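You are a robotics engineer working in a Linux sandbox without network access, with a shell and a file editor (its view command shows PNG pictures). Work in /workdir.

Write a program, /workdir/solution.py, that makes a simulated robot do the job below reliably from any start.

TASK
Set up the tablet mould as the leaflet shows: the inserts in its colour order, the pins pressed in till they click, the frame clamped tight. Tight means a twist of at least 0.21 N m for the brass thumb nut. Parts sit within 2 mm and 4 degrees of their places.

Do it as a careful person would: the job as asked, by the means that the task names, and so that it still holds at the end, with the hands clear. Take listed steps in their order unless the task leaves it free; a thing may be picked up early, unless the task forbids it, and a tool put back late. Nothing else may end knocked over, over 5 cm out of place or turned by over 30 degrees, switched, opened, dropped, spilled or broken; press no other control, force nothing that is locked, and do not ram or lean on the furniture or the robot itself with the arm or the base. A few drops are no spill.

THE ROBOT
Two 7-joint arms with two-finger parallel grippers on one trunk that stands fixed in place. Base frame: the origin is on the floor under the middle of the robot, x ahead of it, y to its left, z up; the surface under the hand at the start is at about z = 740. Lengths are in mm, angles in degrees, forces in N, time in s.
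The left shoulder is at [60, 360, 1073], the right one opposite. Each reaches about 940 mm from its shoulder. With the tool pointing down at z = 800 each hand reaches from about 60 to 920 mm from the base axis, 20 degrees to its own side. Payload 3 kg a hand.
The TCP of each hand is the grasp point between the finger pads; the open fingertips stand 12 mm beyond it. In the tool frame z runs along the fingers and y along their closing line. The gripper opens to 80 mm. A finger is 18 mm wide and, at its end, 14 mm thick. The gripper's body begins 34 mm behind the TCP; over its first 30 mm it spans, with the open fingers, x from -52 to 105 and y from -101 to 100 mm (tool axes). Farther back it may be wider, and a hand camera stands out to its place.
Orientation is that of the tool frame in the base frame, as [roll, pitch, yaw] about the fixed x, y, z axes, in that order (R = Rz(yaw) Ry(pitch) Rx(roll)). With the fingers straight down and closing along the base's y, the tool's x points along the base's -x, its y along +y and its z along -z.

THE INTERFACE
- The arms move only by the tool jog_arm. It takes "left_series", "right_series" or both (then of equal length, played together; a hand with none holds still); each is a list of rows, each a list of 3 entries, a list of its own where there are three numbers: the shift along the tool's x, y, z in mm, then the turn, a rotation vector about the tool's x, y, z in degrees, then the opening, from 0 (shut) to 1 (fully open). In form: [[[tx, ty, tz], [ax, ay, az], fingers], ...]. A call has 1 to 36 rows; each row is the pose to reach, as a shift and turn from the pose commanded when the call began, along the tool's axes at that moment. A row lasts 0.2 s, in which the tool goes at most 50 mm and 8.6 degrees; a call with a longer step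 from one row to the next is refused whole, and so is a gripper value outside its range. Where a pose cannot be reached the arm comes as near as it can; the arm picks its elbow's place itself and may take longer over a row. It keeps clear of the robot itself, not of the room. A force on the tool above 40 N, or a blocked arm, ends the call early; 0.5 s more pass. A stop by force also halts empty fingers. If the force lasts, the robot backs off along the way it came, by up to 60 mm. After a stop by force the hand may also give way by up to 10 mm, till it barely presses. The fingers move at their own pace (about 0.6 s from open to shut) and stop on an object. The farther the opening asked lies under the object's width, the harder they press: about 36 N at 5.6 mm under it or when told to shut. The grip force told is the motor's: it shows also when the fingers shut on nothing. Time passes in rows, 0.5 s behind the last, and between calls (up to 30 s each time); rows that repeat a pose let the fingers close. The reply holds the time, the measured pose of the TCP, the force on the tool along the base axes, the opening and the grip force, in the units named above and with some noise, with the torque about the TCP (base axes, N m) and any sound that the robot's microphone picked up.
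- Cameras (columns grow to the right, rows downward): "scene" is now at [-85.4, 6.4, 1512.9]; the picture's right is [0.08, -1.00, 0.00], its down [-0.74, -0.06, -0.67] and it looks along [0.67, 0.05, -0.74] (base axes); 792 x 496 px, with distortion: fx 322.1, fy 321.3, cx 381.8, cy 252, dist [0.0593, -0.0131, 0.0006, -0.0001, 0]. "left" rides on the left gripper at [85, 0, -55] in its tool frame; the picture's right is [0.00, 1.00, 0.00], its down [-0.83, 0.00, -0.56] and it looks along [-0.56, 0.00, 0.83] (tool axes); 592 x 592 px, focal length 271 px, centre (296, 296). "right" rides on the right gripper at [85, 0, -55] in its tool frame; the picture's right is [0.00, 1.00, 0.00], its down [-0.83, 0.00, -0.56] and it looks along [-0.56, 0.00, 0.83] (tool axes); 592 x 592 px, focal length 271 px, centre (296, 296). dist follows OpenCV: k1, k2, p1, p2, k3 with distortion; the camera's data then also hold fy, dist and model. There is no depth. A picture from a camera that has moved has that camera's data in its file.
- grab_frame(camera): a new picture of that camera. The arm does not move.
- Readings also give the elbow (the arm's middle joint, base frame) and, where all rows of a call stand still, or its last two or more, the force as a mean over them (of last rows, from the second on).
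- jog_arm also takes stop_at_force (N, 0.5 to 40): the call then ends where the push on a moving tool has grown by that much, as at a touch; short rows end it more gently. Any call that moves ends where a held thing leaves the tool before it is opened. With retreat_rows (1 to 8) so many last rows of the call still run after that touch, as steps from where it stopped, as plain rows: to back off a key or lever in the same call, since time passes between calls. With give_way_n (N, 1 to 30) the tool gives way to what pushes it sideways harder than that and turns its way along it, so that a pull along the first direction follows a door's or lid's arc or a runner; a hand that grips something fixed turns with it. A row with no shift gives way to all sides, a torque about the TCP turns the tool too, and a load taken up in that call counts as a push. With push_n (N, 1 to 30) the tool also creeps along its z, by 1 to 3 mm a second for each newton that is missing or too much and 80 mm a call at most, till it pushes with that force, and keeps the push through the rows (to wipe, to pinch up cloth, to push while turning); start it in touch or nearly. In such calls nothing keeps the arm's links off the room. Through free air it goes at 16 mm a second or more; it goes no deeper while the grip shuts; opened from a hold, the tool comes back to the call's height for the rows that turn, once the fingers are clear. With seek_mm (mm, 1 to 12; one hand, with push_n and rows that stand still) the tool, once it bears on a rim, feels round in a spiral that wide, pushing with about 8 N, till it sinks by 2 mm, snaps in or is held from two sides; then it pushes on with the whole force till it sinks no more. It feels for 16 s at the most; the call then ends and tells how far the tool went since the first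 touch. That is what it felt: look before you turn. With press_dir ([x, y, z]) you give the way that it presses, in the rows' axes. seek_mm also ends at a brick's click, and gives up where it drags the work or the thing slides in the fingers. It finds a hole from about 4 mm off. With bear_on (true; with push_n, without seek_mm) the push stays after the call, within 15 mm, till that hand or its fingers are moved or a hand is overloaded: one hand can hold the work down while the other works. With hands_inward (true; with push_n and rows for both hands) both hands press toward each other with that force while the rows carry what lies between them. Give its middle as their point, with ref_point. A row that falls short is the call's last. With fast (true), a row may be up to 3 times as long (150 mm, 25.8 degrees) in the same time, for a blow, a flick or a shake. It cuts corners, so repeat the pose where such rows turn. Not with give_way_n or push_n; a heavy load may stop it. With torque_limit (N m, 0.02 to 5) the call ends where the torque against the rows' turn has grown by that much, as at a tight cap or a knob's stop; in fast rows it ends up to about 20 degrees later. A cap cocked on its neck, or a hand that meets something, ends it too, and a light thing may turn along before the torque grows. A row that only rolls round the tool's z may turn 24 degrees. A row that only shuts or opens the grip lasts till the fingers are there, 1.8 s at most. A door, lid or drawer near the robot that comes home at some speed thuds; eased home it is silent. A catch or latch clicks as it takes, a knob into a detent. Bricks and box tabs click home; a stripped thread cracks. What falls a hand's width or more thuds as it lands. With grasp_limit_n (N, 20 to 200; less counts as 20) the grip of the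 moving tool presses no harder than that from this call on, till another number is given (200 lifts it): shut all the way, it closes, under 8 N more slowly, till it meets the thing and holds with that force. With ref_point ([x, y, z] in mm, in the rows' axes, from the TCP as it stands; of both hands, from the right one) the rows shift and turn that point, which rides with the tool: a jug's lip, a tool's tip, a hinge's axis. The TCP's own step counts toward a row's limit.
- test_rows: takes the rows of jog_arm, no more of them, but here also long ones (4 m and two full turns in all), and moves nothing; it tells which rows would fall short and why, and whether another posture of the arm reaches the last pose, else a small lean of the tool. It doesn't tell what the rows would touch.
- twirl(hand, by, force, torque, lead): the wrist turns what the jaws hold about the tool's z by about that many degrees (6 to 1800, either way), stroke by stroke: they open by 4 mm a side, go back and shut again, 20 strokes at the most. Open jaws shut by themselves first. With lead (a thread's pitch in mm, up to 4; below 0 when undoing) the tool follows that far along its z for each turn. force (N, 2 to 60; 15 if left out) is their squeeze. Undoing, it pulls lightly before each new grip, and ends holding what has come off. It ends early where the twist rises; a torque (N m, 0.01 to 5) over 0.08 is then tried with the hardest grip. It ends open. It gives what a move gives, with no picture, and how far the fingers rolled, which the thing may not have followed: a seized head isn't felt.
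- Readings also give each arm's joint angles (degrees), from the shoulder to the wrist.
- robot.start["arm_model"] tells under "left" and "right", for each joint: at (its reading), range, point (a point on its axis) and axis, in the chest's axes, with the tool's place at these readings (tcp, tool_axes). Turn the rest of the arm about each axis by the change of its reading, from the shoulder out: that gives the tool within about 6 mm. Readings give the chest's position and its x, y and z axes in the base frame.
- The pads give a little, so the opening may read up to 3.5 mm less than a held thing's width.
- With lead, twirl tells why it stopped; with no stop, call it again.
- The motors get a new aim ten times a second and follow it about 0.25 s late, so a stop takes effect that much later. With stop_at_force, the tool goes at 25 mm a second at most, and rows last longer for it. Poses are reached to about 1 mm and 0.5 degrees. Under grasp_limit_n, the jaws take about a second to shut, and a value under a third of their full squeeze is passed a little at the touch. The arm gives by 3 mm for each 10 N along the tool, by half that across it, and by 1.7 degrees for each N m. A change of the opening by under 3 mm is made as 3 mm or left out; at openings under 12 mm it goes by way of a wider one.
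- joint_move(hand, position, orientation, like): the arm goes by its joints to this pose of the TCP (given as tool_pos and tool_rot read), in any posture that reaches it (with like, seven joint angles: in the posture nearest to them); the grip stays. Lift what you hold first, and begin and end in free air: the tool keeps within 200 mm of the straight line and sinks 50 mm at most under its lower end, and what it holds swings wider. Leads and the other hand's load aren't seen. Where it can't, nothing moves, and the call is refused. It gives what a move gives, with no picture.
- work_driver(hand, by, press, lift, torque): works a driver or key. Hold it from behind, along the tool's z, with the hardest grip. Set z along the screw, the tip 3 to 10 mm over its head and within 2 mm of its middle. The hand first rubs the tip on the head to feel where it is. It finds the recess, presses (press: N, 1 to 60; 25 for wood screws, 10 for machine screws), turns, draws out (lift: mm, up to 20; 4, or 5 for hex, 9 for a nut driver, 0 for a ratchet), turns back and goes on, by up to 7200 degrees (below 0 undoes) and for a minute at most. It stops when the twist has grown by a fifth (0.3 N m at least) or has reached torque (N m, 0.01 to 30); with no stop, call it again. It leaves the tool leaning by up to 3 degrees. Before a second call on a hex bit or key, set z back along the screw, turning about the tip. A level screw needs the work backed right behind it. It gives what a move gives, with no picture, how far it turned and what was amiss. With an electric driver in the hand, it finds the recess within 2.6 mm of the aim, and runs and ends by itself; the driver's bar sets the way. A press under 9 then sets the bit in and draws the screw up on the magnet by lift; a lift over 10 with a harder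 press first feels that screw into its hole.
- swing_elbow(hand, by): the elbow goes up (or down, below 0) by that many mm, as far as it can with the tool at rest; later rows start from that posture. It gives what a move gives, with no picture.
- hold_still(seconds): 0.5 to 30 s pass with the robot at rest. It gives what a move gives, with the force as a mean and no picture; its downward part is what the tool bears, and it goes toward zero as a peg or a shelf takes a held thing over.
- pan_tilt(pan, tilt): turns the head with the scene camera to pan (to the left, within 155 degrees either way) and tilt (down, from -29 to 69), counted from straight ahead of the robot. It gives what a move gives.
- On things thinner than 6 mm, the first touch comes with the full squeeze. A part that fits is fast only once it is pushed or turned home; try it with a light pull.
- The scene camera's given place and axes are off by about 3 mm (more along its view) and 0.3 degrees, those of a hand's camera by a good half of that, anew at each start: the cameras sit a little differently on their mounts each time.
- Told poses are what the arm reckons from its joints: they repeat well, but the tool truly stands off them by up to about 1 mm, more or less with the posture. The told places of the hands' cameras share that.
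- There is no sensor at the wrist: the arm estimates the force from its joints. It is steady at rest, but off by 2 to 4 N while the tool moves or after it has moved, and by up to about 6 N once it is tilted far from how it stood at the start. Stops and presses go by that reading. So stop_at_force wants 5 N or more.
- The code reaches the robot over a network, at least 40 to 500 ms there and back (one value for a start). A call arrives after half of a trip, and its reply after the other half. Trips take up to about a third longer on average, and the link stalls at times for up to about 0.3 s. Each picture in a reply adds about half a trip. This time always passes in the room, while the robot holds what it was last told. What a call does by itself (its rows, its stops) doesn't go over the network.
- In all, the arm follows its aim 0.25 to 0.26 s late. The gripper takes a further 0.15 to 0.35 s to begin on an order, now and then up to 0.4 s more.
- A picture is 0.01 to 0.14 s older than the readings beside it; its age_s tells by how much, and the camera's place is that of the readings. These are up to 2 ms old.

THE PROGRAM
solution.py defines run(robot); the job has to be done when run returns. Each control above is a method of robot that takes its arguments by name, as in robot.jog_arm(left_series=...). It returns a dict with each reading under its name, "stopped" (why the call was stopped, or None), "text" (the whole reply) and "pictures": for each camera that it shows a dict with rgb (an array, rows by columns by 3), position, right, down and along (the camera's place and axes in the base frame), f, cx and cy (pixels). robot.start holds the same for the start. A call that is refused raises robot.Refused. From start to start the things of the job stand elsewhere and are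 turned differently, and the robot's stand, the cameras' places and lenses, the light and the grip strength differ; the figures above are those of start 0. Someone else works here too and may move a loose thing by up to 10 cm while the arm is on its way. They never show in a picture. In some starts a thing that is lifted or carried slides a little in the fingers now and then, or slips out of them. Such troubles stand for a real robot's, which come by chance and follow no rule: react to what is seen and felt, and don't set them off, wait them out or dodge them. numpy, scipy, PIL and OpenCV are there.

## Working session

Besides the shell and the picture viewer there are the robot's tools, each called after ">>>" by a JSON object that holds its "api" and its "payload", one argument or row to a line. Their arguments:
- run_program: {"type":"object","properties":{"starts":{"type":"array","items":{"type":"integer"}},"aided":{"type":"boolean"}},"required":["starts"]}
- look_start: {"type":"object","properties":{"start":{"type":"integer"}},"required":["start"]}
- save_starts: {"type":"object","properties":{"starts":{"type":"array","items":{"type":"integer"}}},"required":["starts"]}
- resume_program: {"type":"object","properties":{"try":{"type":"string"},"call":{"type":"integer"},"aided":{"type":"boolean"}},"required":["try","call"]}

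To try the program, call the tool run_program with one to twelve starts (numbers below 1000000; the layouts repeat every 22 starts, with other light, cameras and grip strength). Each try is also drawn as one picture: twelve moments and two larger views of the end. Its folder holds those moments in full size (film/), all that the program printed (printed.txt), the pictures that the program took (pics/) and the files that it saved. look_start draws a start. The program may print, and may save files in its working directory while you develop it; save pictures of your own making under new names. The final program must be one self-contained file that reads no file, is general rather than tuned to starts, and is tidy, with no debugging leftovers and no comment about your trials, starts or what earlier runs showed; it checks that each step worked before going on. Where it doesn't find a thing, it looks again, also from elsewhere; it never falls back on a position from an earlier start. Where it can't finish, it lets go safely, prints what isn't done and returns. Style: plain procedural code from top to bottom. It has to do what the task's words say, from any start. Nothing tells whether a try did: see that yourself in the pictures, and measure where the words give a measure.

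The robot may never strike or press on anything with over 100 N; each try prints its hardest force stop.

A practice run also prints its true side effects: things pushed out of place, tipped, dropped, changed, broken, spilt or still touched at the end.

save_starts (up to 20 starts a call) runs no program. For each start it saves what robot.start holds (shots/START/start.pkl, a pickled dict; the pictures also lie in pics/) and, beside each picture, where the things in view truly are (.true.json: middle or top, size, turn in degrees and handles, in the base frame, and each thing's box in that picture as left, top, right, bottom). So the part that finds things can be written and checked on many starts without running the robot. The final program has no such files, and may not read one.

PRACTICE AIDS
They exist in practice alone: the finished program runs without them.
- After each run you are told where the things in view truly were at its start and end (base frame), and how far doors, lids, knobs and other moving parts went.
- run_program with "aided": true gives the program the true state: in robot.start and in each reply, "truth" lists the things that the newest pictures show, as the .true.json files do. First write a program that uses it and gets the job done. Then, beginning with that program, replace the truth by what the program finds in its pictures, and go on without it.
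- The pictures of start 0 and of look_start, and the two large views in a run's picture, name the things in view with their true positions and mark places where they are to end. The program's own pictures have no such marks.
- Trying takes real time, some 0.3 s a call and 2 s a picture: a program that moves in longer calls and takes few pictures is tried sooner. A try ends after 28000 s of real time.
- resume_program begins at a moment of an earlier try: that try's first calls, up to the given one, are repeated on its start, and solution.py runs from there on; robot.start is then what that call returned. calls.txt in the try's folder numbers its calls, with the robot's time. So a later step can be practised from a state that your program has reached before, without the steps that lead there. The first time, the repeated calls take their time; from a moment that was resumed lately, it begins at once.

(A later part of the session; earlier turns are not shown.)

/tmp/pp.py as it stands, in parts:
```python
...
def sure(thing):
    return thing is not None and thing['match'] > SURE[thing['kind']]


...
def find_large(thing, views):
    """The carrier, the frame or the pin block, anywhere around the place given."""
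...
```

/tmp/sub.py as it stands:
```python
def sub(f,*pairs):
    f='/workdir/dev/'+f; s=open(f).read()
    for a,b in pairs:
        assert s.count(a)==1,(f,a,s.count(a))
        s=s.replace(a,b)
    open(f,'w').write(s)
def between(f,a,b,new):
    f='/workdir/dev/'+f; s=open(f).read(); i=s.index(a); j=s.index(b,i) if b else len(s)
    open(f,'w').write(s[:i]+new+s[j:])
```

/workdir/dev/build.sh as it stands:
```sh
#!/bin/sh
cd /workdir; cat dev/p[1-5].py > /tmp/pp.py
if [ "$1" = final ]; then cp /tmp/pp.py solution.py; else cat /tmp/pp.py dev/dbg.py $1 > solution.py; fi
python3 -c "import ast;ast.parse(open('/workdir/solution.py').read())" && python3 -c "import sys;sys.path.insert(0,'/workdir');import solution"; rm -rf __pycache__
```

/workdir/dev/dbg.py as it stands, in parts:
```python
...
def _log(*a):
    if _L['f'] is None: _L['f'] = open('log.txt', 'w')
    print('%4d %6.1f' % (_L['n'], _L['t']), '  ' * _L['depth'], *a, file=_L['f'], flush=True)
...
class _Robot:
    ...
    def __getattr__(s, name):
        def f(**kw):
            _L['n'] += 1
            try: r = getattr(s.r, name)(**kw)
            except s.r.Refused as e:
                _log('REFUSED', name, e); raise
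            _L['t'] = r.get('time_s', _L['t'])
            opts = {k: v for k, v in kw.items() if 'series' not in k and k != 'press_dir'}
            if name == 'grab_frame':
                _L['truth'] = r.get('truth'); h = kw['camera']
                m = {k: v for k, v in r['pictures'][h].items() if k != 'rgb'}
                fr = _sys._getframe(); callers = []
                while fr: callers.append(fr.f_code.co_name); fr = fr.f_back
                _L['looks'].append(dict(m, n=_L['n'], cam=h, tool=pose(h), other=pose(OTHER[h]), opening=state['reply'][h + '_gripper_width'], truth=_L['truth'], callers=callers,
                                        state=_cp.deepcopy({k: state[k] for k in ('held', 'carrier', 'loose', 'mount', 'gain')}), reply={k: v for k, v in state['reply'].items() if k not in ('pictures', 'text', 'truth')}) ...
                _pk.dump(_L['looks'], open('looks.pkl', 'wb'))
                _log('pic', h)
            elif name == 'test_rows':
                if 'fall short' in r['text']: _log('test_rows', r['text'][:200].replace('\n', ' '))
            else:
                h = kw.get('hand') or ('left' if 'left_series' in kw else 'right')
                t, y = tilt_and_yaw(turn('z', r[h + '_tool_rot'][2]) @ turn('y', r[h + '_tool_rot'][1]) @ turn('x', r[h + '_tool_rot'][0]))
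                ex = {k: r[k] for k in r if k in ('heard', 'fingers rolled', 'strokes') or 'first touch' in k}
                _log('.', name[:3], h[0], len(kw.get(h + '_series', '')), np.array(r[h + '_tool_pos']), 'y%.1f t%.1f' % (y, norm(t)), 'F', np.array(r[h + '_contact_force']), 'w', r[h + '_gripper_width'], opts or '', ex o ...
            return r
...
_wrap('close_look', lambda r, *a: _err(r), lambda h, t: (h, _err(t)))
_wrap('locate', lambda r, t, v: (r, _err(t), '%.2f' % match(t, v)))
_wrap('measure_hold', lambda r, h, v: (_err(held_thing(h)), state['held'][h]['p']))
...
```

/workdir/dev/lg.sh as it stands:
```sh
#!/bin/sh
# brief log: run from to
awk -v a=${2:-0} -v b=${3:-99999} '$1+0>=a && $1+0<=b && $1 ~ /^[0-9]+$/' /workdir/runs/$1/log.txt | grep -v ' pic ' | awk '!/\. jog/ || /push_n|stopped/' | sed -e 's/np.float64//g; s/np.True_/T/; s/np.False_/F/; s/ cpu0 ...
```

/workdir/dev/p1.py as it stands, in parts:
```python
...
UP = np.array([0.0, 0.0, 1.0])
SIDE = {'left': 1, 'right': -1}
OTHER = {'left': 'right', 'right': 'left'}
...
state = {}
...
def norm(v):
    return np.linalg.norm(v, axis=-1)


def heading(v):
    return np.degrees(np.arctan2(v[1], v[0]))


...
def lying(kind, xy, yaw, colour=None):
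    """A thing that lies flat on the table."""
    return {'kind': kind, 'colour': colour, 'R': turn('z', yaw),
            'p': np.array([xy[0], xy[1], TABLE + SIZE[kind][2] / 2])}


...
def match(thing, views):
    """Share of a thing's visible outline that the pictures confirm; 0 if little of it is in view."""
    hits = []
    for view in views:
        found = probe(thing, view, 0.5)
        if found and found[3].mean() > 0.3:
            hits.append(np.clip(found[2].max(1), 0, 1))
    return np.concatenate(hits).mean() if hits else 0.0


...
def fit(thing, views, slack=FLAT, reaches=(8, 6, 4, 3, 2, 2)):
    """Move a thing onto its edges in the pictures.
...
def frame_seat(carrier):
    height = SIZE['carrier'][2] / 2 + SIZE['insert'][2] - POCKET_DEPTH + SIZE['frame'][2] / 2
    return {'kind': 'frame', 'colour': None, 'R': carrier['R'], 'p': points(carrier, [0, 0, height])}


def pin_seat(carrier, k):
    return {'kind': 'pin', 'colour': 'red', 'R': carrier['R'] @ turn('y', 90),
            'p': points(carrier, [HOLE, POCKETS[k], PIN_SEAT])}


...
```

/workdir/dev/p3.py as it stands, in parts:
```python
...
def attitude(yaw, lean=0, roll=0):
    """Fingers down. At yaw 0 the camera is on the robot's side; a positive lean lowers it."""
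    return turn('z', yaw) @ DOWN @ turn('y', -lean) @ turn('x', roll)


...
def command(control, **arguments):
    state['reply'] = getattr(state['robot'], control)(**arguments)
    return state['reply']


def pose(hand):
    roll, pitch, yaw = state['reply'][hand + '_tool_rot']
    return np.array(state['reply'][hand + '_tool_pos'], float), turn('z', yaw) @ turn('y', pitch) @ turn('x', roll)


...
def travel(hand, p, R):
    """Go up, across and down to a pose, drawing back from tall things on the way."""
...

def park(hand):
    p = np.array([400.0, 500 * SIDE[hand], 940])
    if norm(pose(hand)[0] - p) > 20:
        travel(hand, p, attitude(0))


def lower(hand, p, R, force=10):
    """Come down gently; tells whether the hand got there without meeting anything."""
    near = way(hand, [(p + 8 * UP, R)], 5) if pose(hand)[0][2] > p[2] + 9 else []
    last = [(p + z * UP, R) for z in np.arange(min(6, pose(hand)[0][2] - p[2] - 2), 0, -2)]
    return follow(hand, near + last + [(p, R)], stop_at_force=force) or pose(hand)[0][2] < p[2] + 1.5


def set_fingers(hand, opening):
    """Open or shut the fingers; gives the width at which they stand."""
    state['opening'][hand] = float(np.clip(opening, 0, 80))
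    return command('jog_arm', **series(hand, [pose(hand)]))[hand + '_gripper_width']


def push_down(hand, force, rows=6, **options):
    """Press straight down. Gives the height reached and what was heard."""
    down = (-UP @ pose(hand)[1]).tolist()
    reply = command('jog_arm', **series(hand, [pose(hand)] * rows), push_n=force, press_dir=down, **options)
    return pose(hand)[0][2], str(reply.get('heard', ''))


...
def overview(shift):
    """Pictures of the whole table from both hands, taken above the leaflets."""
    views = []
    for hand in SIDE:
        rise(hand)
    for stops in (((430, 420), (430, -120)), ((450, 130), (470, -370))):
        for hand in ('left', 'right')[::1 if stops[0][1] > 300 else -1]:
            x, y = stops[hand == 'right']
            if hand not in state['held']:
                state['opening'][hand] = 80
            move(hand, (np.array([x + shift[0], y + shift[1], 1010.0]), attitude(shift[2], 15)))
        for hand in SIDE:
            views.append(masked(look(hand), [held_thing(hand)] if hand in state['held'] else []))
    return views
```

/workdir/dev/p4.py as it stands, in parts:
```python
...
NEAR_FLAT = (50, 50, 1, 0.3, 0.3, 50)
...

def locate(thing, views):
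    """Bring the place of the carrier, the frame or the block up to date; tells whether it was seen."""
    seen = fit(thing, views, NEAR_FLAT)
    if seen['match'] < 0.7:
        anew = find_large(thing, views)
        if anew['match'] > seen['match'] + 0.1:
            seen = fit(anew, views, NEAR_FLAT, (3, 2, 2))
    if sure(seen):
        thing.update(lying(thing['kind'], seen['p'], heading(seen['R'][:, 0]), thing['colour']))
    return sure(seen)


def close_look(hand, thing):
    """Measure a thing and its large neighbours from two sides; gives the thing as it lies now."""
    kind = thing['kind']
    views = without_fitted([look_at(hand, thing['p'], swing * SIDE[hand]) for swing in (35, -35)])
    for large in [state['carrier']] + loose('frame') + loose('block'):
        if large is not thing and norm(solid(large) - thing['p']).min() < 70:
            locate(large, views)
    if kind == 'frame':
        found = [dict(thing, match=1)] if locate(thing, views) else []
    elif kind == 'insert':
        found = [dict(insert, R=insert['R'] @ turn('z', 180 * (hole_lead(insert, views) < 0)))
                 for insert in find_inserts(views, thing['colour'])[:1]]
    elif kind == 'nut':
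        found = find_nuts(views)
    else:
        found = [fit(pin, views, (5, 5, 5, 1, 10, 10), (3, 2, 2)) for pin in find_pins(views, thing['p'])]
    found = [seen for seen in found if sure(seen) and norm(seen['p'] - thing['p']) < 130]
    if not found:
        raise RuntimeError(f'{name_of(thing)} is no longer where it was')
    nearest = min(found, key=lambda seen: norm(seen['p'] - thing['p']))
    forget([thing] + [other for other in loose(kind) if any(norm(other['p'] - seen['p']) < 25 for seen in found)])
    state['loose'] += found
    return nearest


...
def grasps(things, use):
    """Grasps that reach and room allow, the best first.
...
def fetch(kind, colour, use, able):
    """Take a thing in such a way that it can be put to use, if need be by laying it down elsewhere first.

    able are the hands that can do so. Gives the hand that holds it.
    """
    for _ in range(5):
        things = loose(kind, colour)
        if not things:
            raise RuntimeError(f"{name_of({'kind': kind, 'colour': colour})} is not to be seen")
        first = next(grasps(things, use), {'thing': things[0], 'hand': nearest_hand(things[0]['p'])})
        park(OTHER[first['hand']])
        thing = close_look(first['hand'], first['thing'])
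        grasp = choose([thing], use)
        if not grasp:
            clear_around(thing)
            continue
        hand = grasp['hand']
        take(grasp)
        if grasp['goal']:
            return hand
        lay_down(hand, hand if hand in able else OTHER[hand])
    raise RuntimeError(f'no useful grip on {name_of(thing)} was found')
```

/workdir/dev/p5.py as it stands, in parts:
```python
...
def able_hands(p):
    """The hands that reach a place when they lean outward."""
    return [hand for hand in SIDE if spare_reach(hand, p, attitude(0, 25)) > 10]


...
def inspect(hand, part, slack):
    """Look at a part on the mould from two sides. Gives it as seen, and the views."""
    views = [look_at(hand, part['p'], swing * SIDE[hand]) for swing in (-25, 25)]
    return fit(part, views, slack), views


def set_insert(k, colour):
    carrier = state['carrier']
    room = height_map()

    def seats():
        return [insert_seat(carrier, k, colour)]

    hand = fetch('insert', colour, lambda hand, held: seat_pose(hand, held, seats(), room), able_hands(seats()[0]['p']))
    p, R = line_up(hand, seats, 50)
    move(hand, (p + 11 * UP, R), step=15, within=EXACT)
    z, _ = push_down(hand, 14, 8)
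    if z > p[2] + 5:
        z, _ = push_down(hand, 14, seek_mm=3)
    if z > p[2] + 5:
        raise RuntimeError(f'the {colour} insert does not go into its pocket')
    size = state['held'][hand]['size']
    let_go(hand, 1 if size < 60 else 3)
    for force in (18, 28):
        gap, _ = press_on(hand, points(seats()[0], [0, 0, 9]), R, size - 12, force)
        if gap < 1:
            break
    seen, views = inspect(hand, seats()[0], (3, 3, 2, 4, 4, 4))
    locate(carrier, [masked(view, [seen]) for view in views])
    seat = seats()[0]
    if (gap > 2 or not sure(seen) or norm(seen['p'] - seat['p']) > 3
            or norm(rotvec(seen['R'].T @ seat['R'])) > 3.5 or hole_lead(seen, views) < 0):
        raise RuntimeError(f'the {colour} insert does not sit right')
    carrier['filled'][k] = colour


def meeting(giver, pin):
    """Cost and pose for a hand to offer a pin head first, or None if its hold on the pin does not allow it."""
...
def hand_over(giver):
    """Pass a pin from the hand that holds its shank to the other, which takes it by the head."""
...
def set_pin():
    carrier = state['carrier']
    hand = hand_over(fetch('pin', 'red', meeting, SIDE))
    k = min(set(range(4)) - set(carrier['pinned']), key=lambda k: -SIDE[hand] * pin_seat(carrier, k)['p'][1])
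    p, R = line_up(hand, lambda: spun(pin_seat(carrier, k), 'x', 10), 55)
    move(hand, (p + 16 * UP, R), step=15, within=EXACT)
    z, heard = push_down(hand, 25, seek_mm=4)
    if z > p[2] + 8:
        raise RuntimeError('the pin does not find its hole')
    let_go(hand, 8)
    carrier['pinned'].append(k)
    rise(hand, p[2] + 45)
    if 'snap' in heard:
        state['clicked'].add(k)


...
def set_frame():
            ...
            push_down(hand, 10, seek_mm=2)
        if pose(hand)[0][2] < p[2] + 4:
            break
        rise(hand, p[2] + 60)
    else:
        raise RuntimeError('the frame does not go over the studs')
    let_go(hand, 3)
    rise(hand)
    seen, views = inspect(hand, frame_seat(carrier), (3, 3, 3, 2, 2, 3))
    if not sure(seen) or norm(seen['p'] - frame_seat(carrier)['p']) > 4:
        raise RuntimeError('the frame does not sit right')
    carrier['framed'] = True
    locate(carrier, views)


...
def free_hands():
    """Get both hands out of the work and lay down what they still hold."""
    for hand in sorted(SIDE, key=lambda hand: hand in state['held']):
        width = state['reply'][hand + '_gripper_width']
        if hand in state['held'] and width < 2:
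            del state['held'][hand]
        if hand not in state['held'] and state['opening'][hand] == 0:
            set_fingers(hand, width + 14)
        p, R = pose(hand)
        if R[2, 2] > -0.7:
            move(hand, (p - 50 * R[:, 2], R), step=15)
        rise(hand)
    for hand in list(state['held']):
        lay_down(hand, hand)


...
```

```bash
cd /workdir; grep -n 'left the tool' runs/016_start19/log.txt | cut -c1-100; W=190 dev/lg.sh 016_start19 14 58; echo; W=190 dev/lg.sh 016_start19 275 320
```

```text
47:  25   42.7      . jog l 4 [726.6 353.3 830.7] y-138.5 t28.0 F [ 1.6  0.2 -1.2] w 19.2   stopped 
48:  25   42.7      !! take RuntimeError('the left hand was stopped: stopped in row 3 (left hand): t
49:  25   42.7    !! set_insert RuntimeError('the left hand was stopped: stopped in row 3 (left hand
450: 300  531.1      . jog l 4 [669.7 341.4 822.7] y-57.1 t0.1 F [ 0.6  0.3 -2. ] w 0.0   stopped in
451: 300  531.1      !! take RuntimeError('the left hand was stopped: stopped in row 4 (left hand): 
452: 300  531.1    !! set_pin RuntimeError('the left hand was stopped: stopped in row 4 (left hand):
 17 28.6 = hole_lead -0.88
 17 28.6 = close_look insert[728.3 354.5 749.6] h-138 s-0 m0.97 ERR[ 0.3 -0.5 0.6] dy-0.4 tilt0
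 18 28.6 = choose left [727.7 354. 763.4] cost 8.5 st (0, 0, 9) op 68 tilt 28 yaw -138 direct
 18 28.6 take 
 25 42.7 . jog l 4 [726.6 353.3 830.7] y-138.5 t28.0 F [ 1.6 0.2 -1.2] w 19.2  3 (left hand): the held thing left the tool
 25 42.7 !! take RuntimeError('the left hand was stopped:  3 (left hand): the held thing left the tool
 25 42.7 !! set_insert RuntimeError('the left hand was stopped:  3 (left hand): the held thing left the tool
 25 42.7 free_hands 
 26 44.0 lay_down 
 29 48.5 . jog l 9 [710.6 349.7 772.7] y-120.2 t28.2 F [-0.9 -0.1 2.4] w 0.0 {'stop_at_force': 7}  6 (left hand): the force on the tool changed by as much as was asked
 31 51.6 survey ((40, -50, 12),)
 39 64.2 = survey {'left': array([-3.2, -1.3, 3.4]), 'right': array([-0. , 1.2, -0.9])}
 39 64.2 set_insert (0, 'pink')
 40 72.2 close_look ('left', 'insert[727.1 354.8 749. ] h41 s-0 m0.97 ERR[1.1 0.8 0. ] dy-0.2 tilt0')
 44 78.6 = hole_lead -0.91
 44 78.6 = close_look insert[726.5 354. 749.4] h-139 s-0 m0.97 ERR[0.5 0. 0.4] dy0.1 tilt0
 45 78.6 = choose left [726.2 353.8 762.8] cost 6.7 st (0, 0, 9) op 68 tilt 21 yaw -139 direct
 45 78.6 take 
 52 92.5 line_up 
 55 99.0 = measure_hold ('insert[638.1 196.8 806.5] h-0 s-3 m0.89 ERR[ 0.1 -0.2 0.5] dy-0.2 tilt0', array([-5.9, -0. , 19.2]))
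 55 99.0 = locate (T, 'carrier[640. 95. 751.] h0 s0 m0.72 ERR[-0. 0. 0.] dy0.1 tilt0', '0.87')
 57 100.7 = measure_hold ('insert[639.4 197.4 813.3] h0 s-0 m0.96 ERR[ 0.4 -0.6 1.3] dy0.1 tilt2', array([-5.9, -0. , 19.2]))
 57 100.7 = locate (T, 'carrier[639.8 95.2 751. ] h0 s0 m0.72 ERR[-0.2 0.2 0. ] dy0.1 tilt0', '0.89')
 57 100.7 = line_up [640. 197.2 783.1]

 275 488.3 = locate (T, 'carrier[640.9 94.4 751. ] h0 s0 m0.72 ERR[ 0.9 -0.6 0. ] dy0.2 tilt0', '0.70')
 275 488.3 = close_look pin[728.9 198.1 745. ] h136 s-4 m0.74 ERR[ 0.9 0.1 -1. ] tilt84
 276 488.3 = choose left [723.9 202.9 754.6] cost 38.3 st (7, 0, 0) op 33 tilt 7 yaw -20 RELAY cpu3.2
 276 488.3 take 
 283 503.4 lay_down 
 288 512.7 close_look ('left', 'pin[670.6 336.3 745.3] h120 s-6 m0.00 ERR[ 12.6 139.3 -26.7] tilt0')
 292 519.7 = close_look pin[673.9 336.5 745.1] h123 s-4 m0.68 ERR[ 0.9 0.5 -0.9] tilt84
 293 519.7 = choose left [670.2 342.4 753. ] cost 4.3 st (7, 0, 0) op 25 tilt 0 yaw -57 direct
 293 519.7 take 
 300 531.1 . jog l 4 [669.7 341.4 822.7] y-57.1 t0.1 F [ 0.6 0.3 -2. ] w 0.0  4 (left hand): the held thing left the tool
 300 531.1 !! take RuntimeError('the left hand was stopped:  4 (left hand): the held thing left the tool
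 300 531.1 !! set_pin RuntimeError('the left hand was stopped:  4 (left hand): the held thing left the tool
 300 531.1 free_hands 
 302 533.7 survey ((40, -50, 12),)
 310 546.2 = survey {'left': array([-3.2, -1.3, 3.4]), 'right': array([-0. , 1.2, -0.9])}
 310 546.2 set_pin 
 311 553.4 close_look ('left', 'pin[664.6 349. 746.4] h124 s-5 m0.86 ERR[-0.4 1. 0.4] tilt84')
 315 560.1 = close_look pin[664.9 348. 745.7] h124 s-5 m0.72 ERR[-0.1 0. -0.3] tilt84
 316 560.1 = choose left [661. 353.8 753. ] cost 4.1 st (7, 0, 0) op 25 tilt 0 yaw -56 direct
 316 560.1 take 
```

```bash
cd /workdir; cat > /tmp/e.py <<'E'
exec(open('/tmp/sub.py').read())
sub('p1.py',("if found and found[3].mean() > 0.3:","if found and (found[3].mean() > 0.3 or found[3].sum() > 150):"))
between('p4.py','def locate(','def close_look','''def locate(thing, views, least=0.0):
    """Bring the place of the carrier, the frame or the block up to date; tells whether it was seen there."""
    seen = fit(thing, views, NEAR_FLAT)
    if not sure(seen) or seen['match'] < least:
        return False
    if seen['match'] < 0.68 and find_large(thing, views)['match'] > seen['match'] + 0.1:
        return False
    thing.update(lying(thing['kind'], seen['p'], heading(seen['R'][:, 0]), thing['colour']), match=seen['match'])
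    return True


''')
sub('p4.py',("            locate(large, views)\n","            locate(large, views, 0.68)\n"),
("found = [dict(thing, match=1)] if","found = [dict(thing)] if"),
("""        first = next(grasps(things, use)""","""        for hand in SIDE:
            unwind(hand)
        first = next(grasps(things, use)"""))
sub('p3.py',('''def park(hand):
    p = np.array([400.0, 500 * SIDE[hand], 940])
    if norm(pose(hand)[0] - p) > 20:
        travel(hand, p, attitude(0))
''','''def park(hand):
    p = np.array([400.0, 500 * SIDE[hand], 940])
    if norm(pose(hand)[0] - p) > 20:
        travel(hand, p, attitude(0))


def unwind(hand):
    """Bring an arm whose shoulder has wound up back to the posture of the start."""
    joints = state['reply'][hand + '_joint angles']
    if max(abs(joints[0]), abs(joints[2])) < 80:
        return
    park(hand)
    try:
        command('joint_move', hand=hand, position=list(state['reply'][hand + '_tool_pos']), orientation=[180, 0, 180],
                like=list(state['robot'].start[hand + '_joint angles']))
    except state['robot'].Refused as trouble:
        print(f'The {hand} arm keeps its posture: {trouble}')
'''))
sub('p5.py',("""        width = state['reply'][hand + '_gripper_width']
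        if hand in state['held'] and width < 2:
            del state['held'][hand]
        if hand not in state['held'] and state['opening'][hand] == 0:
            set_fingers(hand, width + 14)
""","""        if state['opening'][hand] == 0:
            width = set_fingers(hand, 0)
            if width < 2:
                state['held'].pop(hand, None)
            if hand not in state['held']:
                set_fingers(hand, width + 14)
"""),
("""    z, _ = push_down(hand, 14, 8)
    if z > p[2] + 5:
""","""    z, _ = push_down(hand, 9, 10)
    if z > p[2] + 5:
"""),
("""    hand = hand_over(fetch('pin', 'red', meeting, SIDE))
    k = min(set(range(4)) - set(carrier['pinned']), key=lambda k: -SIDE[hand] * pin_seat(carrier, k)['p'][1])
""","""    free = [k for k in range(4) if k not in carrier['pinned']]
    givers = [OTHER[hand] for k in free for hand in able_hands(pin_seat(carrier, k)['p'] + 20 * UP)]
    hand = hand_over(fetch('pin', 'red', lambda hand, held: meeting(hand, held) if hand in givers else None, givers))
    k = min(free, key=lambda k: -SIDE[hand] * pin_seat(carrier, k)['p'][1])
"""),
("""    seen, views = inspect(hand, frame_seat(carrier), (3, 3, 3, 2, 2, 3))
    if not sure(seen) or norm(seen['p'] - frame_seat(carrier)['p']) > 4:
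""","""    seen, views = inspect(hand, dict(carrier, framed=True), (3, 3, 3, 2, 2, 3))
    if not sure(seen) or abs(seen['p'][2] - carrier['p'][2]) > 4:
"""))
sub('dbg.py',("ex = {k: r[k] for k","if name == 'joint_move': _log('joints', state['reply'][h + '_joint angles'], r[h + '_joint angles'])\n                ex = {k: r[k] for k"))
E
python3 /tmp/e.py; dev/build.sh; cat all.txt | head -30 | cut -c1-250
```

```text
--- 0 [553.2, 297.5, 1036.4] [602.3, -136.0, 995.1] [4.6, 48.0]
   aluminium moul 674 8 767 | -90 0 
   arched mould i 687 247 749 | 22 0 
   brass thumb nu 755 -269 748 | 48 0 
   brass thumb nu 780 -98 748 | 117 0 
   clamp frame    565 -5 745 | -90 0 
   core pin       488 34 746 | 17 84 
   core pin       509 -49 751 | -161 98 
   core pin       685 -368 746 | -90 84 
   core pin       836 -213 746 | 60 84 
   oblong mould i 740 347 749 | -116 0 
   oval mould ins 593 233 749 | -86 0 
   pin block      570 -285 750 | -90 0 
   pointed mould  536 347 749 | 179 0 
   tablet mould l 929 45 873 | -84 0 
   wax heart      681 -450 749 | -78 0 
   wax macaron    580 -445 750 | -90 0 
--- 1 [506.7, 181.5, 1086.6] [513.9, -252.9, 1002.9] [10.0, 49.4]
   aluminium moul 589 56 767 | -91 0 
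   arched mould i 499 313 749 | 178 0 
   brass thumb nu 560 -201 748 | 19 0 
   brass thumb nu 693 -266 748 | -74 0 
   clamp frame    462 54 745 | -91 0 
   core pin       473 -142 746 | -90 84 
   core pin       572 -276 746 | -126 84 
   core pin       677 -98 746 | 92 84 
   core pin       695 -171 746 | -91 84 
   oblong mould i 693 334 749 | -178 0 
   oval mould ins 577 357 749 | 165 0 
   pin block      470 -235 750 | -90 0 
```

>>> {"api": "run_program", "payload": {
  "starts": [0,1,13,19],
  "aided": true
}}

```text
start 0: the program ran to its end; ended at 146 s after 96 calls; force stops 0; side effects: none; picture: runs/017_start0/film.png
truly, at the start (base frame, mm): aluminium mould carrier middle [674.0, 8.0, 767.0], turned -90.0 degrees; arched mould insert middle [687.0, 247.0, 749.0], turned 22.0 degrees; pointed mould insert middle [536.0, 347.0, 749.0], turned 179.0 degrees; oval mould insert middle [593.0, 233.0, 749.0], turned -86.0 degrees; oblong mould insert middle [740.0, 347.0, 749.0], turned -116.0 degrees; clamp frame middle [565.0, -5.0, 745.0], turned -90.0 degrees; core pin middle [488.0, 34.0, 746.0], turned 17.0 degrees; core pin middle [836.0, -213.0, 746.0], turned 60.0 degrees; core pin middle [685.0, -368.0, 746.0], turned -90.0 degrees; core pin middle [509.0, -49.0, 751.0], turned -161.0 degrees; brass thumb nut middle [755.0, -269.0, 748.0], turned 48.0 degrees; brass thumb nut middle [780.0, -98.0, 748.0], turned 117.0 degrees; pin block middle [570.0, -285.0, 750.0], turned -90.0 degrees; wax macaron middle [580.0, -445.0, 750.0], turned -90.0 degrees; tablet mould leaflet middle [929.0, 45.0, 873.0], turned -84.0 degrees; wax heart middle [681.0, -450.0, 749.0], turned -78.0 degrees
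truly, at the end (base frame, mm): aluminium mould carrier middle [673.0, 9.0, 767.0], turned -90.0 degrees; arched mould insert middle [673.0, 111.0, 763.0], turned -90.0 degrees; pointed mould insert middle [673.0, 43.0, 763.0], turned -90.0 degrees; oval mould insert middle [593.0, 233.0, 749.0], turned -86.0 degrees; oblong mould insert middle [740.0, 347.0, 749.0], turned -116.0 degrees; clamp frame middle [565.0, -5.0, 745.0], turned -90.0 degrees; core pin middle [488.0, 34.0, 746.0], turned 17.0 degrees; core pin middle [836.0, -213.0, 746.0], turned 60.0 degrees; core pin middle [685.0, -368.0, 746.0], turned -90.0 degrees; core pin middle [509.0, -49.0, 751.0], turned -161.0 degrees; brass thumb nut middle [755.0, -269.0, 748.0], turned 48.0 degrees; brass thumb nut middle [780.0, -98.0, 748.0], turned 117.0 degrees; pink gift box right front ear middle [554.0, -568.0, 741.0], turned to -0.0 degrees (shut 90.0, open 0.0); wax macaron middle [580.0, -445.0, 750.0], turned -90.0 degrees; pink gift box right side middle [554.0, -648.0, 741.0], turned to 0.0 degrees (shut 90.0, open 0.0); pink gift box inner wall middle [650.0, -524.0, 741.0], turned to 0.0 degrees (shut 90.0, open 0.0)
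truly, parts that move: pink gift box right front ear turns from 90 (shut) to 0 (open) degrees: -0 at the start, -0 to -0 on the way, -0 at the end; pink gift box right side turns from 90 (shut) to 0 (open) degrees: 0 at the start, 0 to 0 on the way, 0 at the end; pink gift box inner wall turns from 90 (shut) to 0 (open) degrees: 0 at the start, 0 to 0 on the way, 0 at the end
Trouble: the blue insert has moved
nd, held: seat_pose(hand, held, seats(), room), able_hands(seats()[0]['p']))
  File "solution.py", line 1245, in fetch
    thing = close_look(first['hand'], first['thing'])
  File "solution.py", line 1757, in g
    try: r = f(*a, **k)
             ~^^^^^^^^^
  File "solution.py", line 1024, in close_look
    locate(large, views, 0.68)
    ~~~~~~^^^^^^^^^^^^^^^^^^^^
  File "solution.py", line 1761, in g
    if after: _log('=', name, after(r, *a), 'cpu%.1f' % (_tm.process_time() - t0))
                              ~~~~~^^^^^^^
TypeError: <lambda>() takes 3 positional arguments but 4 were given

t 145.6 calls 96 pics 27

start 1: the program ran to its end; ended at 408 s after 211 calls; force stops 0; side effects: none; picture: runs/017_start1/film.png
truly, at the start (base frame, mm): aluminium mould carrier middle [589.0, 56.0, 767.0], turned -91.0 degrees; arched mould insert middle [499.0, 313.0, 749.0], turned 178.0 degrees; pointed mould insert middle [451.0, 464.0, 749.0], turned 159.0 degrees; oval mould insert middle [577.0, 357.0, 749.0], turned 165.0 degrees; oblong mould insert middle [693.0, 334.0, 749.0], turned -178.0 degrees; clamp frame middle [462.0, 54.0, 745.0], turned -91.0 degrees; core pin middle [473.0, -142.0, 746.0], turned -90.0 degrees; core pin middle [677.0, -98.0, 746.0], turned 92.0 degrees; core pin middle [695.0, -171.0, 746.0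], turned -91.0 degrees; core pin middle [572.0, -276.0, 746.0], turned -126.0 degrees; brass thumb nut middle [560.0, -201.0, 748.0], turned 19.0 degrees; brass thumb nut middle [693.0, -266.0, 748.0], turned -74.0 degrees; pin block middle [470.0, -235.0, 750.0], turned -90.0 degrees; wax macaron middle [480.0, -395.0, 750.0], turned -90.0 degrees; wax heart middle [581.0, -400.0, 749.0], turned -78.0 degrees; pink gift box inner wall middle [550.0, -474.0, 741.0], turned to 0.0 degrees (shut 90.0, open 0.0)
truly, at the end (base frame, mm): aluminium mould carrier middle [588.0, 54.0, 767.0], turned -91.0 degrees; arched mould insert middle [591.0, 156.0, 763.0], turned -92.0 degrees; pointed mould insert middle [589.0, 89.0, 763.0], turned -92.0 degrees; oval mould insert middle [588.0, 20.0, 763.0], turned -92.0 degrees; oblong mould insert middle [586.0, -47.0, 763.0], turned -92.0 degrees; clamp frame middle [462.0, 54.0, 745.0], turned -91.0 degrees; core pin middle [473.0, -142.0, 746.0], turned -90.0 degrees; core pin middle [677.0, -98.0, 746.0], turned 92.0 degrees; core pin middle [607.0, 88.0, 772.0], turned -71.0 degrees; core pin middle [609.0, 156.0, 772.0], turned -56.0 degrees; brass thumb nut middle [560.0, -201.0, 748.0], turned 19.0 degrees; pin block middle [470.0, -235.0, 750.0], turned -90.0 degrees; wax macaron middle [480.0, -395.0, 750.0], turned -90.0 degrees; wax heart middle [581.0, -400.0, 749.0], turned -78.0 degrees; pink gift box inner wall middle [550.0, -474.0, 741.0], turned to 0.0 degrees (shut 90.0, open 0.0); pink gift box wall top middle [550.0, -497.0, 741.0], turned to -0.0 degrees (shut 90.0, open 0.0)
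truly, parts that move: pink gift box inner wall turns from 90 (shut) to 0 (open) degrees: 0 at the start, 0 to 0 on the way, 0 at the end; pink gift box right front ear turns from 90 (shut) to 0 (open) degrees: -0 at the start, -0 to -0 on the way, -0 at the end; pink gift box right side turns from 90 (shut) to 0 (open) degrees: 0 at the start, 0 to 0 on the way, 0 at the end; pink gift box wall top turns from 90 (shut) to 0 (open) degrees: -0 at the start, -0 to -0 on the way, -0 at the end
^^^^^^^^^^^^^^^^^^^^^^^^^^^^^^^^^^^^^^^^^^^^^^^^^^^^^^^^^^^^^^^^^^^^^^^^^^^^
  File "solution.py", line 1245, in fetch
    thing = close_look(first['hand'], first['thing'])
  File "solution.py", line 1757, in g
    try: r = f(*a, **k)
             ~^^^^^^^^^
  File "solution.py", line 1024, in close_look
    locate(large, views, 0.68)
    ~~~~~~^^^^^^^^^^^^^^^^^^^^
  File "solution.py", line 1761, in g
    if after: _log('=', name, after(r, *a), 'cpu%.1f' % (_tm.process_time() - t0))
                              ~~~~~^^^^^^^
TypeError: <lambda>() takes 3 positional arguments but 4 were given

t 406.9 calls 211 pics 52

start 13: the program ran to its end; ended at 27 s after 17 calls; force stops 0; side effects: none; picture: runs/017_start13/film.png
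truly, at the start (base frame, mm): aluminium mould carrier middle [809.0, 148.0, 767.0], turned -90.0 degrees; arched mould insert middle [774.0, 378.0, 749.0], turned -156.0 degrees; pointed mould insert middle [661.0, 485.0, 749.0], turned 126.0 degrees; oval mould insert middle [638.0, 377.0, 749.0], turned 22.0 degrees; oblong mould insert middle [771.0, 476.0, 749.0], turned -92.0 degrees; clamp frame middle [689.0, 141.0, 745.0], turned -90.0 degrees; core pin middle [732.0, -166.0, 746.0], turned -84.0 degrees; core pin middle [728.0, -244.0, 746.0], turned 124.0 degrees; core pin middle [608.0, 89.0, 746.0], turned 116.0 degrees; core pin middle [766.0, -91.0, 746.0], turned 158.0 degrees; brass thumb nut middle [902.0, -117.0, 748.0], turned -97.0 degrees; brass thumb nut middle [834.0, -168.0, 748.0], turned 160.0 degrees; pin block middle [670.0, -135.0, 750.0], turned -90.0 degrees; wax macaron middle [680.0, -295.0, 750.0], turned -90.0 degrees
truly, at the end (base frame, mm): aluminium mould carrier middle [809.0, 148.0, 767.0], turned -90.0 degrees; arched mould insert middle [774.0, 378.0, 749.0], turned -156.0 degrees; pointed mould insert middle [661.0, 485.0, 749.0], turned 126.0 degrees; oval mould insert middle [638.0, 377.0, 749.0], turned 22.0 degrees; oblong mould insert middle [771.0, 476.0, 749.0], turned -92.0 degrees; clamp frame middle [689.0, 141.0, 745.0], turned -90.0 degrees; core pin middle [732.0, -166.0, 746.0], turned -84.0 degrees; core pin middle [728.0, -244.0, 746.0], turned 124.0 degrees; core pin middle [608.0, 89.0, 746.0], turned 116.0 degrees; core pin middle [766.0, -91.0, 746.0], turned 158.0 degrees; brass thumb nut middle [902.0, -117.0, 748.0], turned -97.0 degrees; brass thumb nut middle [834.0, -168.0, 748.0], turned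 160.0 degrees; tablet mould leaflet middle [1016.0, 244.0, 873.0], turned -92.0 degrees; pink gift box right side middle [654.0, -498.0, 741.0], turned to 0.0 degrees (shut 90.0, open 0.0); pink gift box right back ear middle [654.0, -576.0, 741.0], turned to 0.0 degrees (shut 90.0, open 0.0); pink gift box right front ear middle [654.0, -419.0, 741.0], turned to -0.0 degrees (shut 90.0, open 0.0)
truly, parts that move: pink gift box right front ear turns from 90 (shut) to 0 (open) degrees: -0 at the start, -0 to -0 on the way, -0 at the end; pink gift box right side turns from 90 (shut) to 0 (open) degrees: 0 at the start, 0 to 0 on the way, 0 at the end; pink gift box right back ear turns from 90 (shut) to 0 (open) degrees: 0 at the start, 0 to 0 on the way, 0 at the end; pink gift box right lid wing turns from 90 (shut) to 0 (open) degrees: 0 at the start, 0 to 0 on the way, 0 at the end
nd, held: seat_pose(hand, held, seats(), room), able_hands(seats()[0]['p']))
  File "solution.py", line 1245, in fetch
    thing = close_look(first['hand'], first['thing'])
  File "solution.py", line 1757, in g
    try: r = f(*a, **k)
             ~^^^^^^^^^
  File "solution.py", line 1024, in close_look
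    locate(large, views, 0.68)
    ~~~~~~^^^^^^^^^^^^^^^^^^^^
  File "solution.py", line 1761, in g
    if after: _log('=', name, after(r, *a), 'cpu%.1f' % (_tm.process_time() - t0))
                              ~~~~~^^^^^^^
TypeError: <lambda>() takes 3 positional arguments but 4 were given

t 27.1 calls 17 pics 8

start 19: the program ran to its end; ended at 77 s after 42 calls; force stops 0; side effects: none; picture: runs/017_start19/film.png
truly, at the start (base frame, mm): aluminium mould carrier middle [640.0, 95.0, 767.0], turned -90.0 degrees; arched mould insert middle [728.0, 355.0, 749.0], turned 132.0 degrees; pointed mould insert middle [494.0, 451.0, 749.0], turned -176.0 degrees; oval mould insert middle [595.0, 389.0, 749.0], turned 106.0 degrees; oblong mould insert middle [784.0, 454.0, 749.0], turned -110.0 degrees; clamp frame middle [526.0, 100.0, 745.0], turned -91.0 degrees; core pin middle [724.0, -182.0, 746.0], turned -93.0 degrees; core pin middle [728.0, 198.0, 746.0], turned 71.0 degrees; core pin middle [653.0, -134.0, 746.0], turned 88.0 degrees; core pin middle [597.0, -236.0, 746.0], turned -118.0 degrees; brass thumb nut middle [778.0, -105.0, 748.0], turned 116.0 degrees; brass thumb nut middle [746.0, 2.0, 748.0], turned 102.0 degrees; pin block middle [520.0, -185.0, 750.0], turned -90.0 degrees; wax macaron middle [530.0, -345.0, 750.0], turned -90.0 degrees; wax heart middle [631.0, -350.0, 749.0], turned -78.0 degrees; pink gift box inner wall middle [600.0, -424.0, 741.0], turned to 0.0 degrees (shut 90.0, open 0.0)
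truly, at the end (base frame, mm): aluminium mould carrier middle [640.0, 95.0, 767.0], turned -90.0 degrees; arched mould insert middle [640.0, 197.0, 763.0], turned -90.0 degrees; pointed mould insert middle [494.0, 451.0, 749.0], turned -176.0 degrees; oval mould insert middle [595.0, 389.0, 749.0], turned 106.0 degrees; clamp frame middle [526.0, 100.0, 745.0], turned -91.0 degrees; core pin middle [724.0, -182.0, 746.0], turned -93.0 degrees; core pin middle [728.0, 198.0, 746.0], turned 71.0 degrees; core pin middle [653.0, -134.0, 746.0], turned 88.0 degrees; core pin middle [597.0, -236.0, 746.0], turned -118.0 degrees; brass thumb nut middle [778.0, -105.0, 748.0], turned 116.0 degrees; brass thumb nut middle [746.0, 2.0, 748.0], turned 102.0 degrees; pink gift box right front ear middle [504.0, -468.0, 741.0], turned to -0.0 degrees (shut 90.0, open 0.0); pink gift box right side middle [504.0, -548.0, 741.0], turned to 0.0 degrees (shut 90.0, open 0.0); tablet mould leaflet middle [895.0, 160.0, 873.0], turned -89.0 degrees; pink gift box right back ear middle [504.0, -626.0, 741.0], turned to 0.0 degrees (shut 90.0, open 0.0); wax macaron middle [530.0, -345.0, 750.0], turned -90.0 degrees
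truly, parts that move: pink gift box inner wall turns from 90 (shut) to 0 (open) degrees: 0 at the start, 0 to 0 on the way, 0 at the end; pink gift box right front ear turns from 90 (shut) to 0 (open) degrees: -0 at the start, -0 to -0 on the way, -0 at the end; pink gift box wall top turns from 90 (shut) to 0 (open) degrees: -0 at the start, -0 to -0 on the way, -0 at the end; pink gift box right side turns from 90 (shut) to 0 (open) degrees: 0 at the start, 0 to 0 on the way, 0 at the end; pink gift box right back ear turns from 90 (shut) to 0 (open) degrees: 0 at the start, 0 to 0 on the way, 0 at the end
Trouble: the left hand was stopped: stopped in row 23 (left hand): the held thing left the tool; the commanded pose is now the measured one
nd, held: seat_pose(hand, held, seats(), room), able_hands(seats()[0]['p']))
  File "solution.py", line 1245, in fetch
    thing = close_look(first['hand'], first['thing'])
  File "solution.py", line 1757, in g
    try: r = f(*a, **k)
             ~^^^^^^^^^
  File "solution.py", line 1024, in close_look
    locate(large, views, 0.68)
    ~~~~~~^^^^^^^^^^^^^^^^^^^^
  File "solution.py", line 1761, in g
    if after: _log('=', name, after(r, *a), 'cpu%.1f' % (_tm.process_time() - t0))
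                              ~~~~~^^^^^^^
TypeError: <lambda>() takes 3 positional arguments but 4 were given

t 76.9 calls 42 pics 15
```

```bash
cd /workdir; sed -i "s/lambda r, t, v: (r, _err(t)/lambda r, t, v, *a: (r, _err(t)/" dev/dbg.py; dev/build.sh; sed -n '/ 24 /,$p' runs/017_start19/log.txt | head -22 | cut -c1-170; grep -h -A1 joints runs/017_*/log.txt | cut -c1-200; W=150 dev/lg.sh 017_start1 128 215
```

```text
  24   41.8      . jog l 5 [726.8 353.2 775.3] y-138.3 t28.0 F [ 0.   2.1 -2.1] w 42.8    
  25   43.4      . jog l 4 [726.8 353.3 833.2] y-138.3 t28.0 F [ 1.  -0.6 -2.5] w 42.8    
  25   43.4    line_up 
  26   48.6      . jog l 23 [640.2 196.  826.4] y0.2 t28.0 F [0.3 2.  0.4] w 0.0   stopped in row 23 (left hand): the held thing left the tool; the commanded pose is now 
  26   48.6      !! line_up RuntimeError('the left hand was stopped: stopped in row 23 (left hand): the held thing left the tool; the commanded pose is now the measured o
  26   48.6    !! set_insert RuntimeError('the left hand was stopped: stopped in row 23 (left hand): the held thing left the tool; the commanded pose is now the measured 
  26   48.6  free_hands 
  27   49.6    . jog l 1 [640.1 196.2 826.3] y0.2 t28.1 F [0.8 1.8 0.4] w 0.0    
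  28   51.0    . jog l 1 [640.1 196.2 826.3] y0.2 t28.1 F [0.8 1.8 0.4] w 13.9    
  29   52.3    . jog l 3 [639.4 196.8 860.8] y0.2 t28.0 F [-0.3  1.5  0.3] w 13.9    
  29   52.3  survey ((40, -50, 12),)
  30   54.7    . jog l 8 [ 470.7  368.7 1010. ] y12.1 t15.3 F [ 1.4 -0.9 -1.4] w 79.6    
  31   57.3    . jog r 9 [ 469.6 -170.4 1009.4] y11.7 t15.1 F [-1.2 -0.2  0.9] w 80.0    
  32   57.3    pic left
  33   57.3    pic right
  34   60.1    . jog r 7 [ 510.1 -420.5 1009.5] y12.2 t15.1 F [ 0.5 -0.5  1. ] w 80.0    
  35   62.5    . jog l 8 [ 490.2   80.1 1009.8] y12.1 t15.1 F [-0.2  0.3  0.3] w 79.6    
  36   62.5    pic left
  37   62.5    pic right
  37   62.5  = survey {'left': array([-3.2, -1.3,  3.4]), 'right': array([-0. ,  1.2, -0.9])}
        carrier[638.4  95.2 750.4] h-0 s0 m0.72 ERR[-1.6  0.2 -0.6] dy-0.1 tilt0
        block[ 519.9 -185.5  750. ] h-0 s-0 m0.93
  61   96.5    joints [-66.9, -26.0, 48.5, 158.8, 28.8, 43.0, -43.6] [-9.1, -19.0, -14.6, 160.1, -7.8, 38.8, -16.8]
  61   96.5    . joi l 0 [400.4 501.2 941.7] y-0.0 t0.2 F [ 1.  -0.8  1.1] w 80.0 {'hand': 'left', 'position': [400.8, 501.1, 941.4], 'orientation': [180, 0, 180], 'like': [3.9, -6.4, 3.3, 131.3, 0.4,
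--
 206  388.0    joints [44.0, -48.7, -71.6, 156.2, -55.8, 59.1, 17.8] [0.8, -20.1, -25.4, 160.4, -14.0, 38.7, -12.2]
 206  388.0    . joi l 0 [399.  499.9 938.9] y0.1 t0.2 F [-0.6  0.4  0.4] w 79.6 {'hand': 'left', 'position': [398.8, 499.9, 939.0], 'orientation': [180, 0, 180], 'like': [15.3, -12.1, 6.1, 129.8, 1.5
 207  393.6    joints [-147.3, 32.5, 120.0, 157.9, -39.3, 47.2, 6.2] [-8.7, -18.7, -14.9, 160.1, -7.7, 38.5, -16.7]
 207  393.6    . joi r 0 [ 400.5 -499.9  939.8] y0.0 t0.2 F [ 0.7 -0.4 -1.6] w 28.8 {'hand': 'right', 'position': [400.5, -500.1, 939.9], 'orientation': [180, 0, 180], 'like': [8.3, -8.8, 5.0, 139.4, 
 128 232.0 = inspect insert[585.4 -47.1 762.9] h-1 s-1 m0.88 ERR[-0.6 -0.1 -0.1] dy0.5 tilt0
 128 232.0 = locate (True, 'carrier[587.9 54.2 751. ] h-1 s0 m0.84 ERR[-0.1 0.2 0. ] dy-0.4 tilt0', '0.82')
 128 232.0 = hole_lead 0.64
 128 232.0 set_pin 
 129 236.6 close_look ('right', 'pin[ 572.1 -276.8 744.6] h-128 s-4 m0.84 ERR[ 0.1 -0.8 -1.4] tilt84')
 133 242.9 = close_look pin[ 572.7 -276.6 743.9] h-126 s-6 m0.87 ERR[ 0.7 -0.6 -2.1] tilt84
 134 242.9 = choose right [ 568.6 -282.2 753. ] cost 7.2 st (7, 0, 0) op 25 tilt 0 yaw 54 direct
 134 242.9 take 
 143 258.4 hand_over 
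 147 265.8 = measure_hold ('pin[473. -8.7 876.7] h-90 s-63 m0.82 ERR[-0. 2.3 -0.3] tilt27', array([-7.2, 0.1, 9.1]))
 154 276.1 = measure_hold ('pin[473. -9.2 876.4] h-89 s-64 m0.82 ERR[-0. 1.8 -0.6] tilt27', array([ 9.7, -0. , 21.1]))
 155 281.8 line_up 
 158 285.6 = measure_hold ('pin[608.8 155.3 826.4] h-179 s-89 m0.76 ERR[-0.2 1.3 0.4] tilt1', array([ 9.7, -0. , 21.1]))
 158 285.6 = locate (True, 'carrier[588.8 55. 751. ] h-1 s0 m0.80 ERR[0.8 1. 0. ] dy-0.4 tilt0', '0.80')
 158 285.6 = line_up [608.1 158.8 795.1]
 160 300.6 . jog l 6 [608. 159.4 794.5] y-62.8 t31.3 F [ 1.5 -0.4 -0.8] w 14.0 {'push_n': 25, 'seek_mm': 4} {'went': [0.4, 0.6, -6.6], 'heard': 'snap'
 162 303.4 press_pin (0,)
 166 309.0 = inspect pin[609.5 155.9 771.2] h96 s-89 m0.58 ERR[ 0.5 -0.1 -0.8] tilt1
 166 309.0 = locate (True, 'carrier[588. 54.2 751. ] h-1 s0 m0.83 ERR[0. 0.2 0. ] dy-0.4 tilt0', '0.82')
 166 309.0 set_pin 
 167 315.3 close_look ('right', 'pin[ 694.8 -170.4 744.6] h-28 s-9 m0.91 ERR[-0.2 0.6 -1.4] tilt84')
 171 322.1 = close_look pin[ 694.9 -172. 745.7] h-28 s-5 m0.88 ERR[-0.1 -1. -0.3] tilt84
 172 322.1 = choose right [ 701. -175.2 753. ] cost 12.5 st (7, 0, 0) op 33 tilt 0 yaw -4 direct
 172 322.1 take 
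 179 336.2 hand_over 
 183 344.4 = measure_hold ('pin[472.9 -6.6 879.9] h-90 s-62 m0.84 ERR[-0.1 -1.6 -1.1] tilt31', array([10.6, -0. , 8.4]))
 190 354.3 = measure_hold ('pin[473.2 -6.2 880.5] h-91 s-61 m0.82 ERR[ 0.2 -0.2 -0.5] tilt31', array([10.2, 0. , 19.6]))
 191 359.9 line_up 
 194 364.1 = measure_hold ('pin[606.3 88.3 825.4] h-85 s-90 m0.82 ERR[ 0.3 -0.7 -0.6] tilt2', array([11.4, 0. , 21. ]))
 194 364.1 = locate (True, 'carrier[588.1 54.2 751. ] h-1 s0 m0.75 ERR[0.1 0.2 0. ] dy-0.5 tilt0', '0.71')
 194 364.1 = line_up [606.6 87.8 795.9]
 198 373.0 . jog l 6 [607.4 87.1 795.7] y-59.8 t28.6 F [-0.6 0.7 1.1] w 14.0 {'push_n': 25, 'seek_mm': 4} {'went': [0.5, -0.3, -8.6], 'heard': 'snap'}
 200 376.0 press_pin (1,)
 204 381.4 = inspect pin[607.9 88. 769. ] h153 s-89 m0.62 ERR[ 0.9 -0. -3. ] tilt1
 204 381.4 = locate (True, 'carrier[588.2 54.3 751. ] h-1 s0 m0.78 ERR[0.2 0.3 0. ] dy-0.4 tilt0', '0.75')
 204 381.4 set_pin 
 206 388.0 joints [44.0, -48.7, -71.6, 156.2, -55.8, 59.1, 17.8] [0.8, -20.1, -25.4, 160.4, -14.0, 38.7, -12.2]
 206 388.0 . joi l 0 [399. 499.9 938.9] y0.1 t0.2 F [-0.6 0.4 0.4] w 79.6 {'hand': 'left', 'position': [398.8, 499.9, 939.0], 'orientation': [180, 0, 
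 207 393.6 joints [-147.3, 32.5, 120.0, 157.9, -39.3, 47.2, 6.2] [-8.7, -18.7, -14.9, 160.1, -7.7, 38.5, -16.7]
 207 393.6 . joi r 0 [ 400.5 -499.9 939.8] y0.0 t0.2 F [ 0.7 -0.4 -1.6] w 28.8 {'hand': 'right', 'position': [400.5, -500.1, 939.9], 'orientation': [1
 207 393.6 close_look ('right', 'pin[ 472.2 -142.4 746.9] h-26 s-5 m0.83 ERR[-0.8 -0.4 0.9] tilt84')
 211 406.9 !! close_look TypeError('<lambda>() takes 3 positional arguments but 4 were given')
 211 406.9 !! set_pin TypeError('<lambda>() takes 3 positional arguments but 4 were given')
 211 406.9 Traceback (most recent call last):
```

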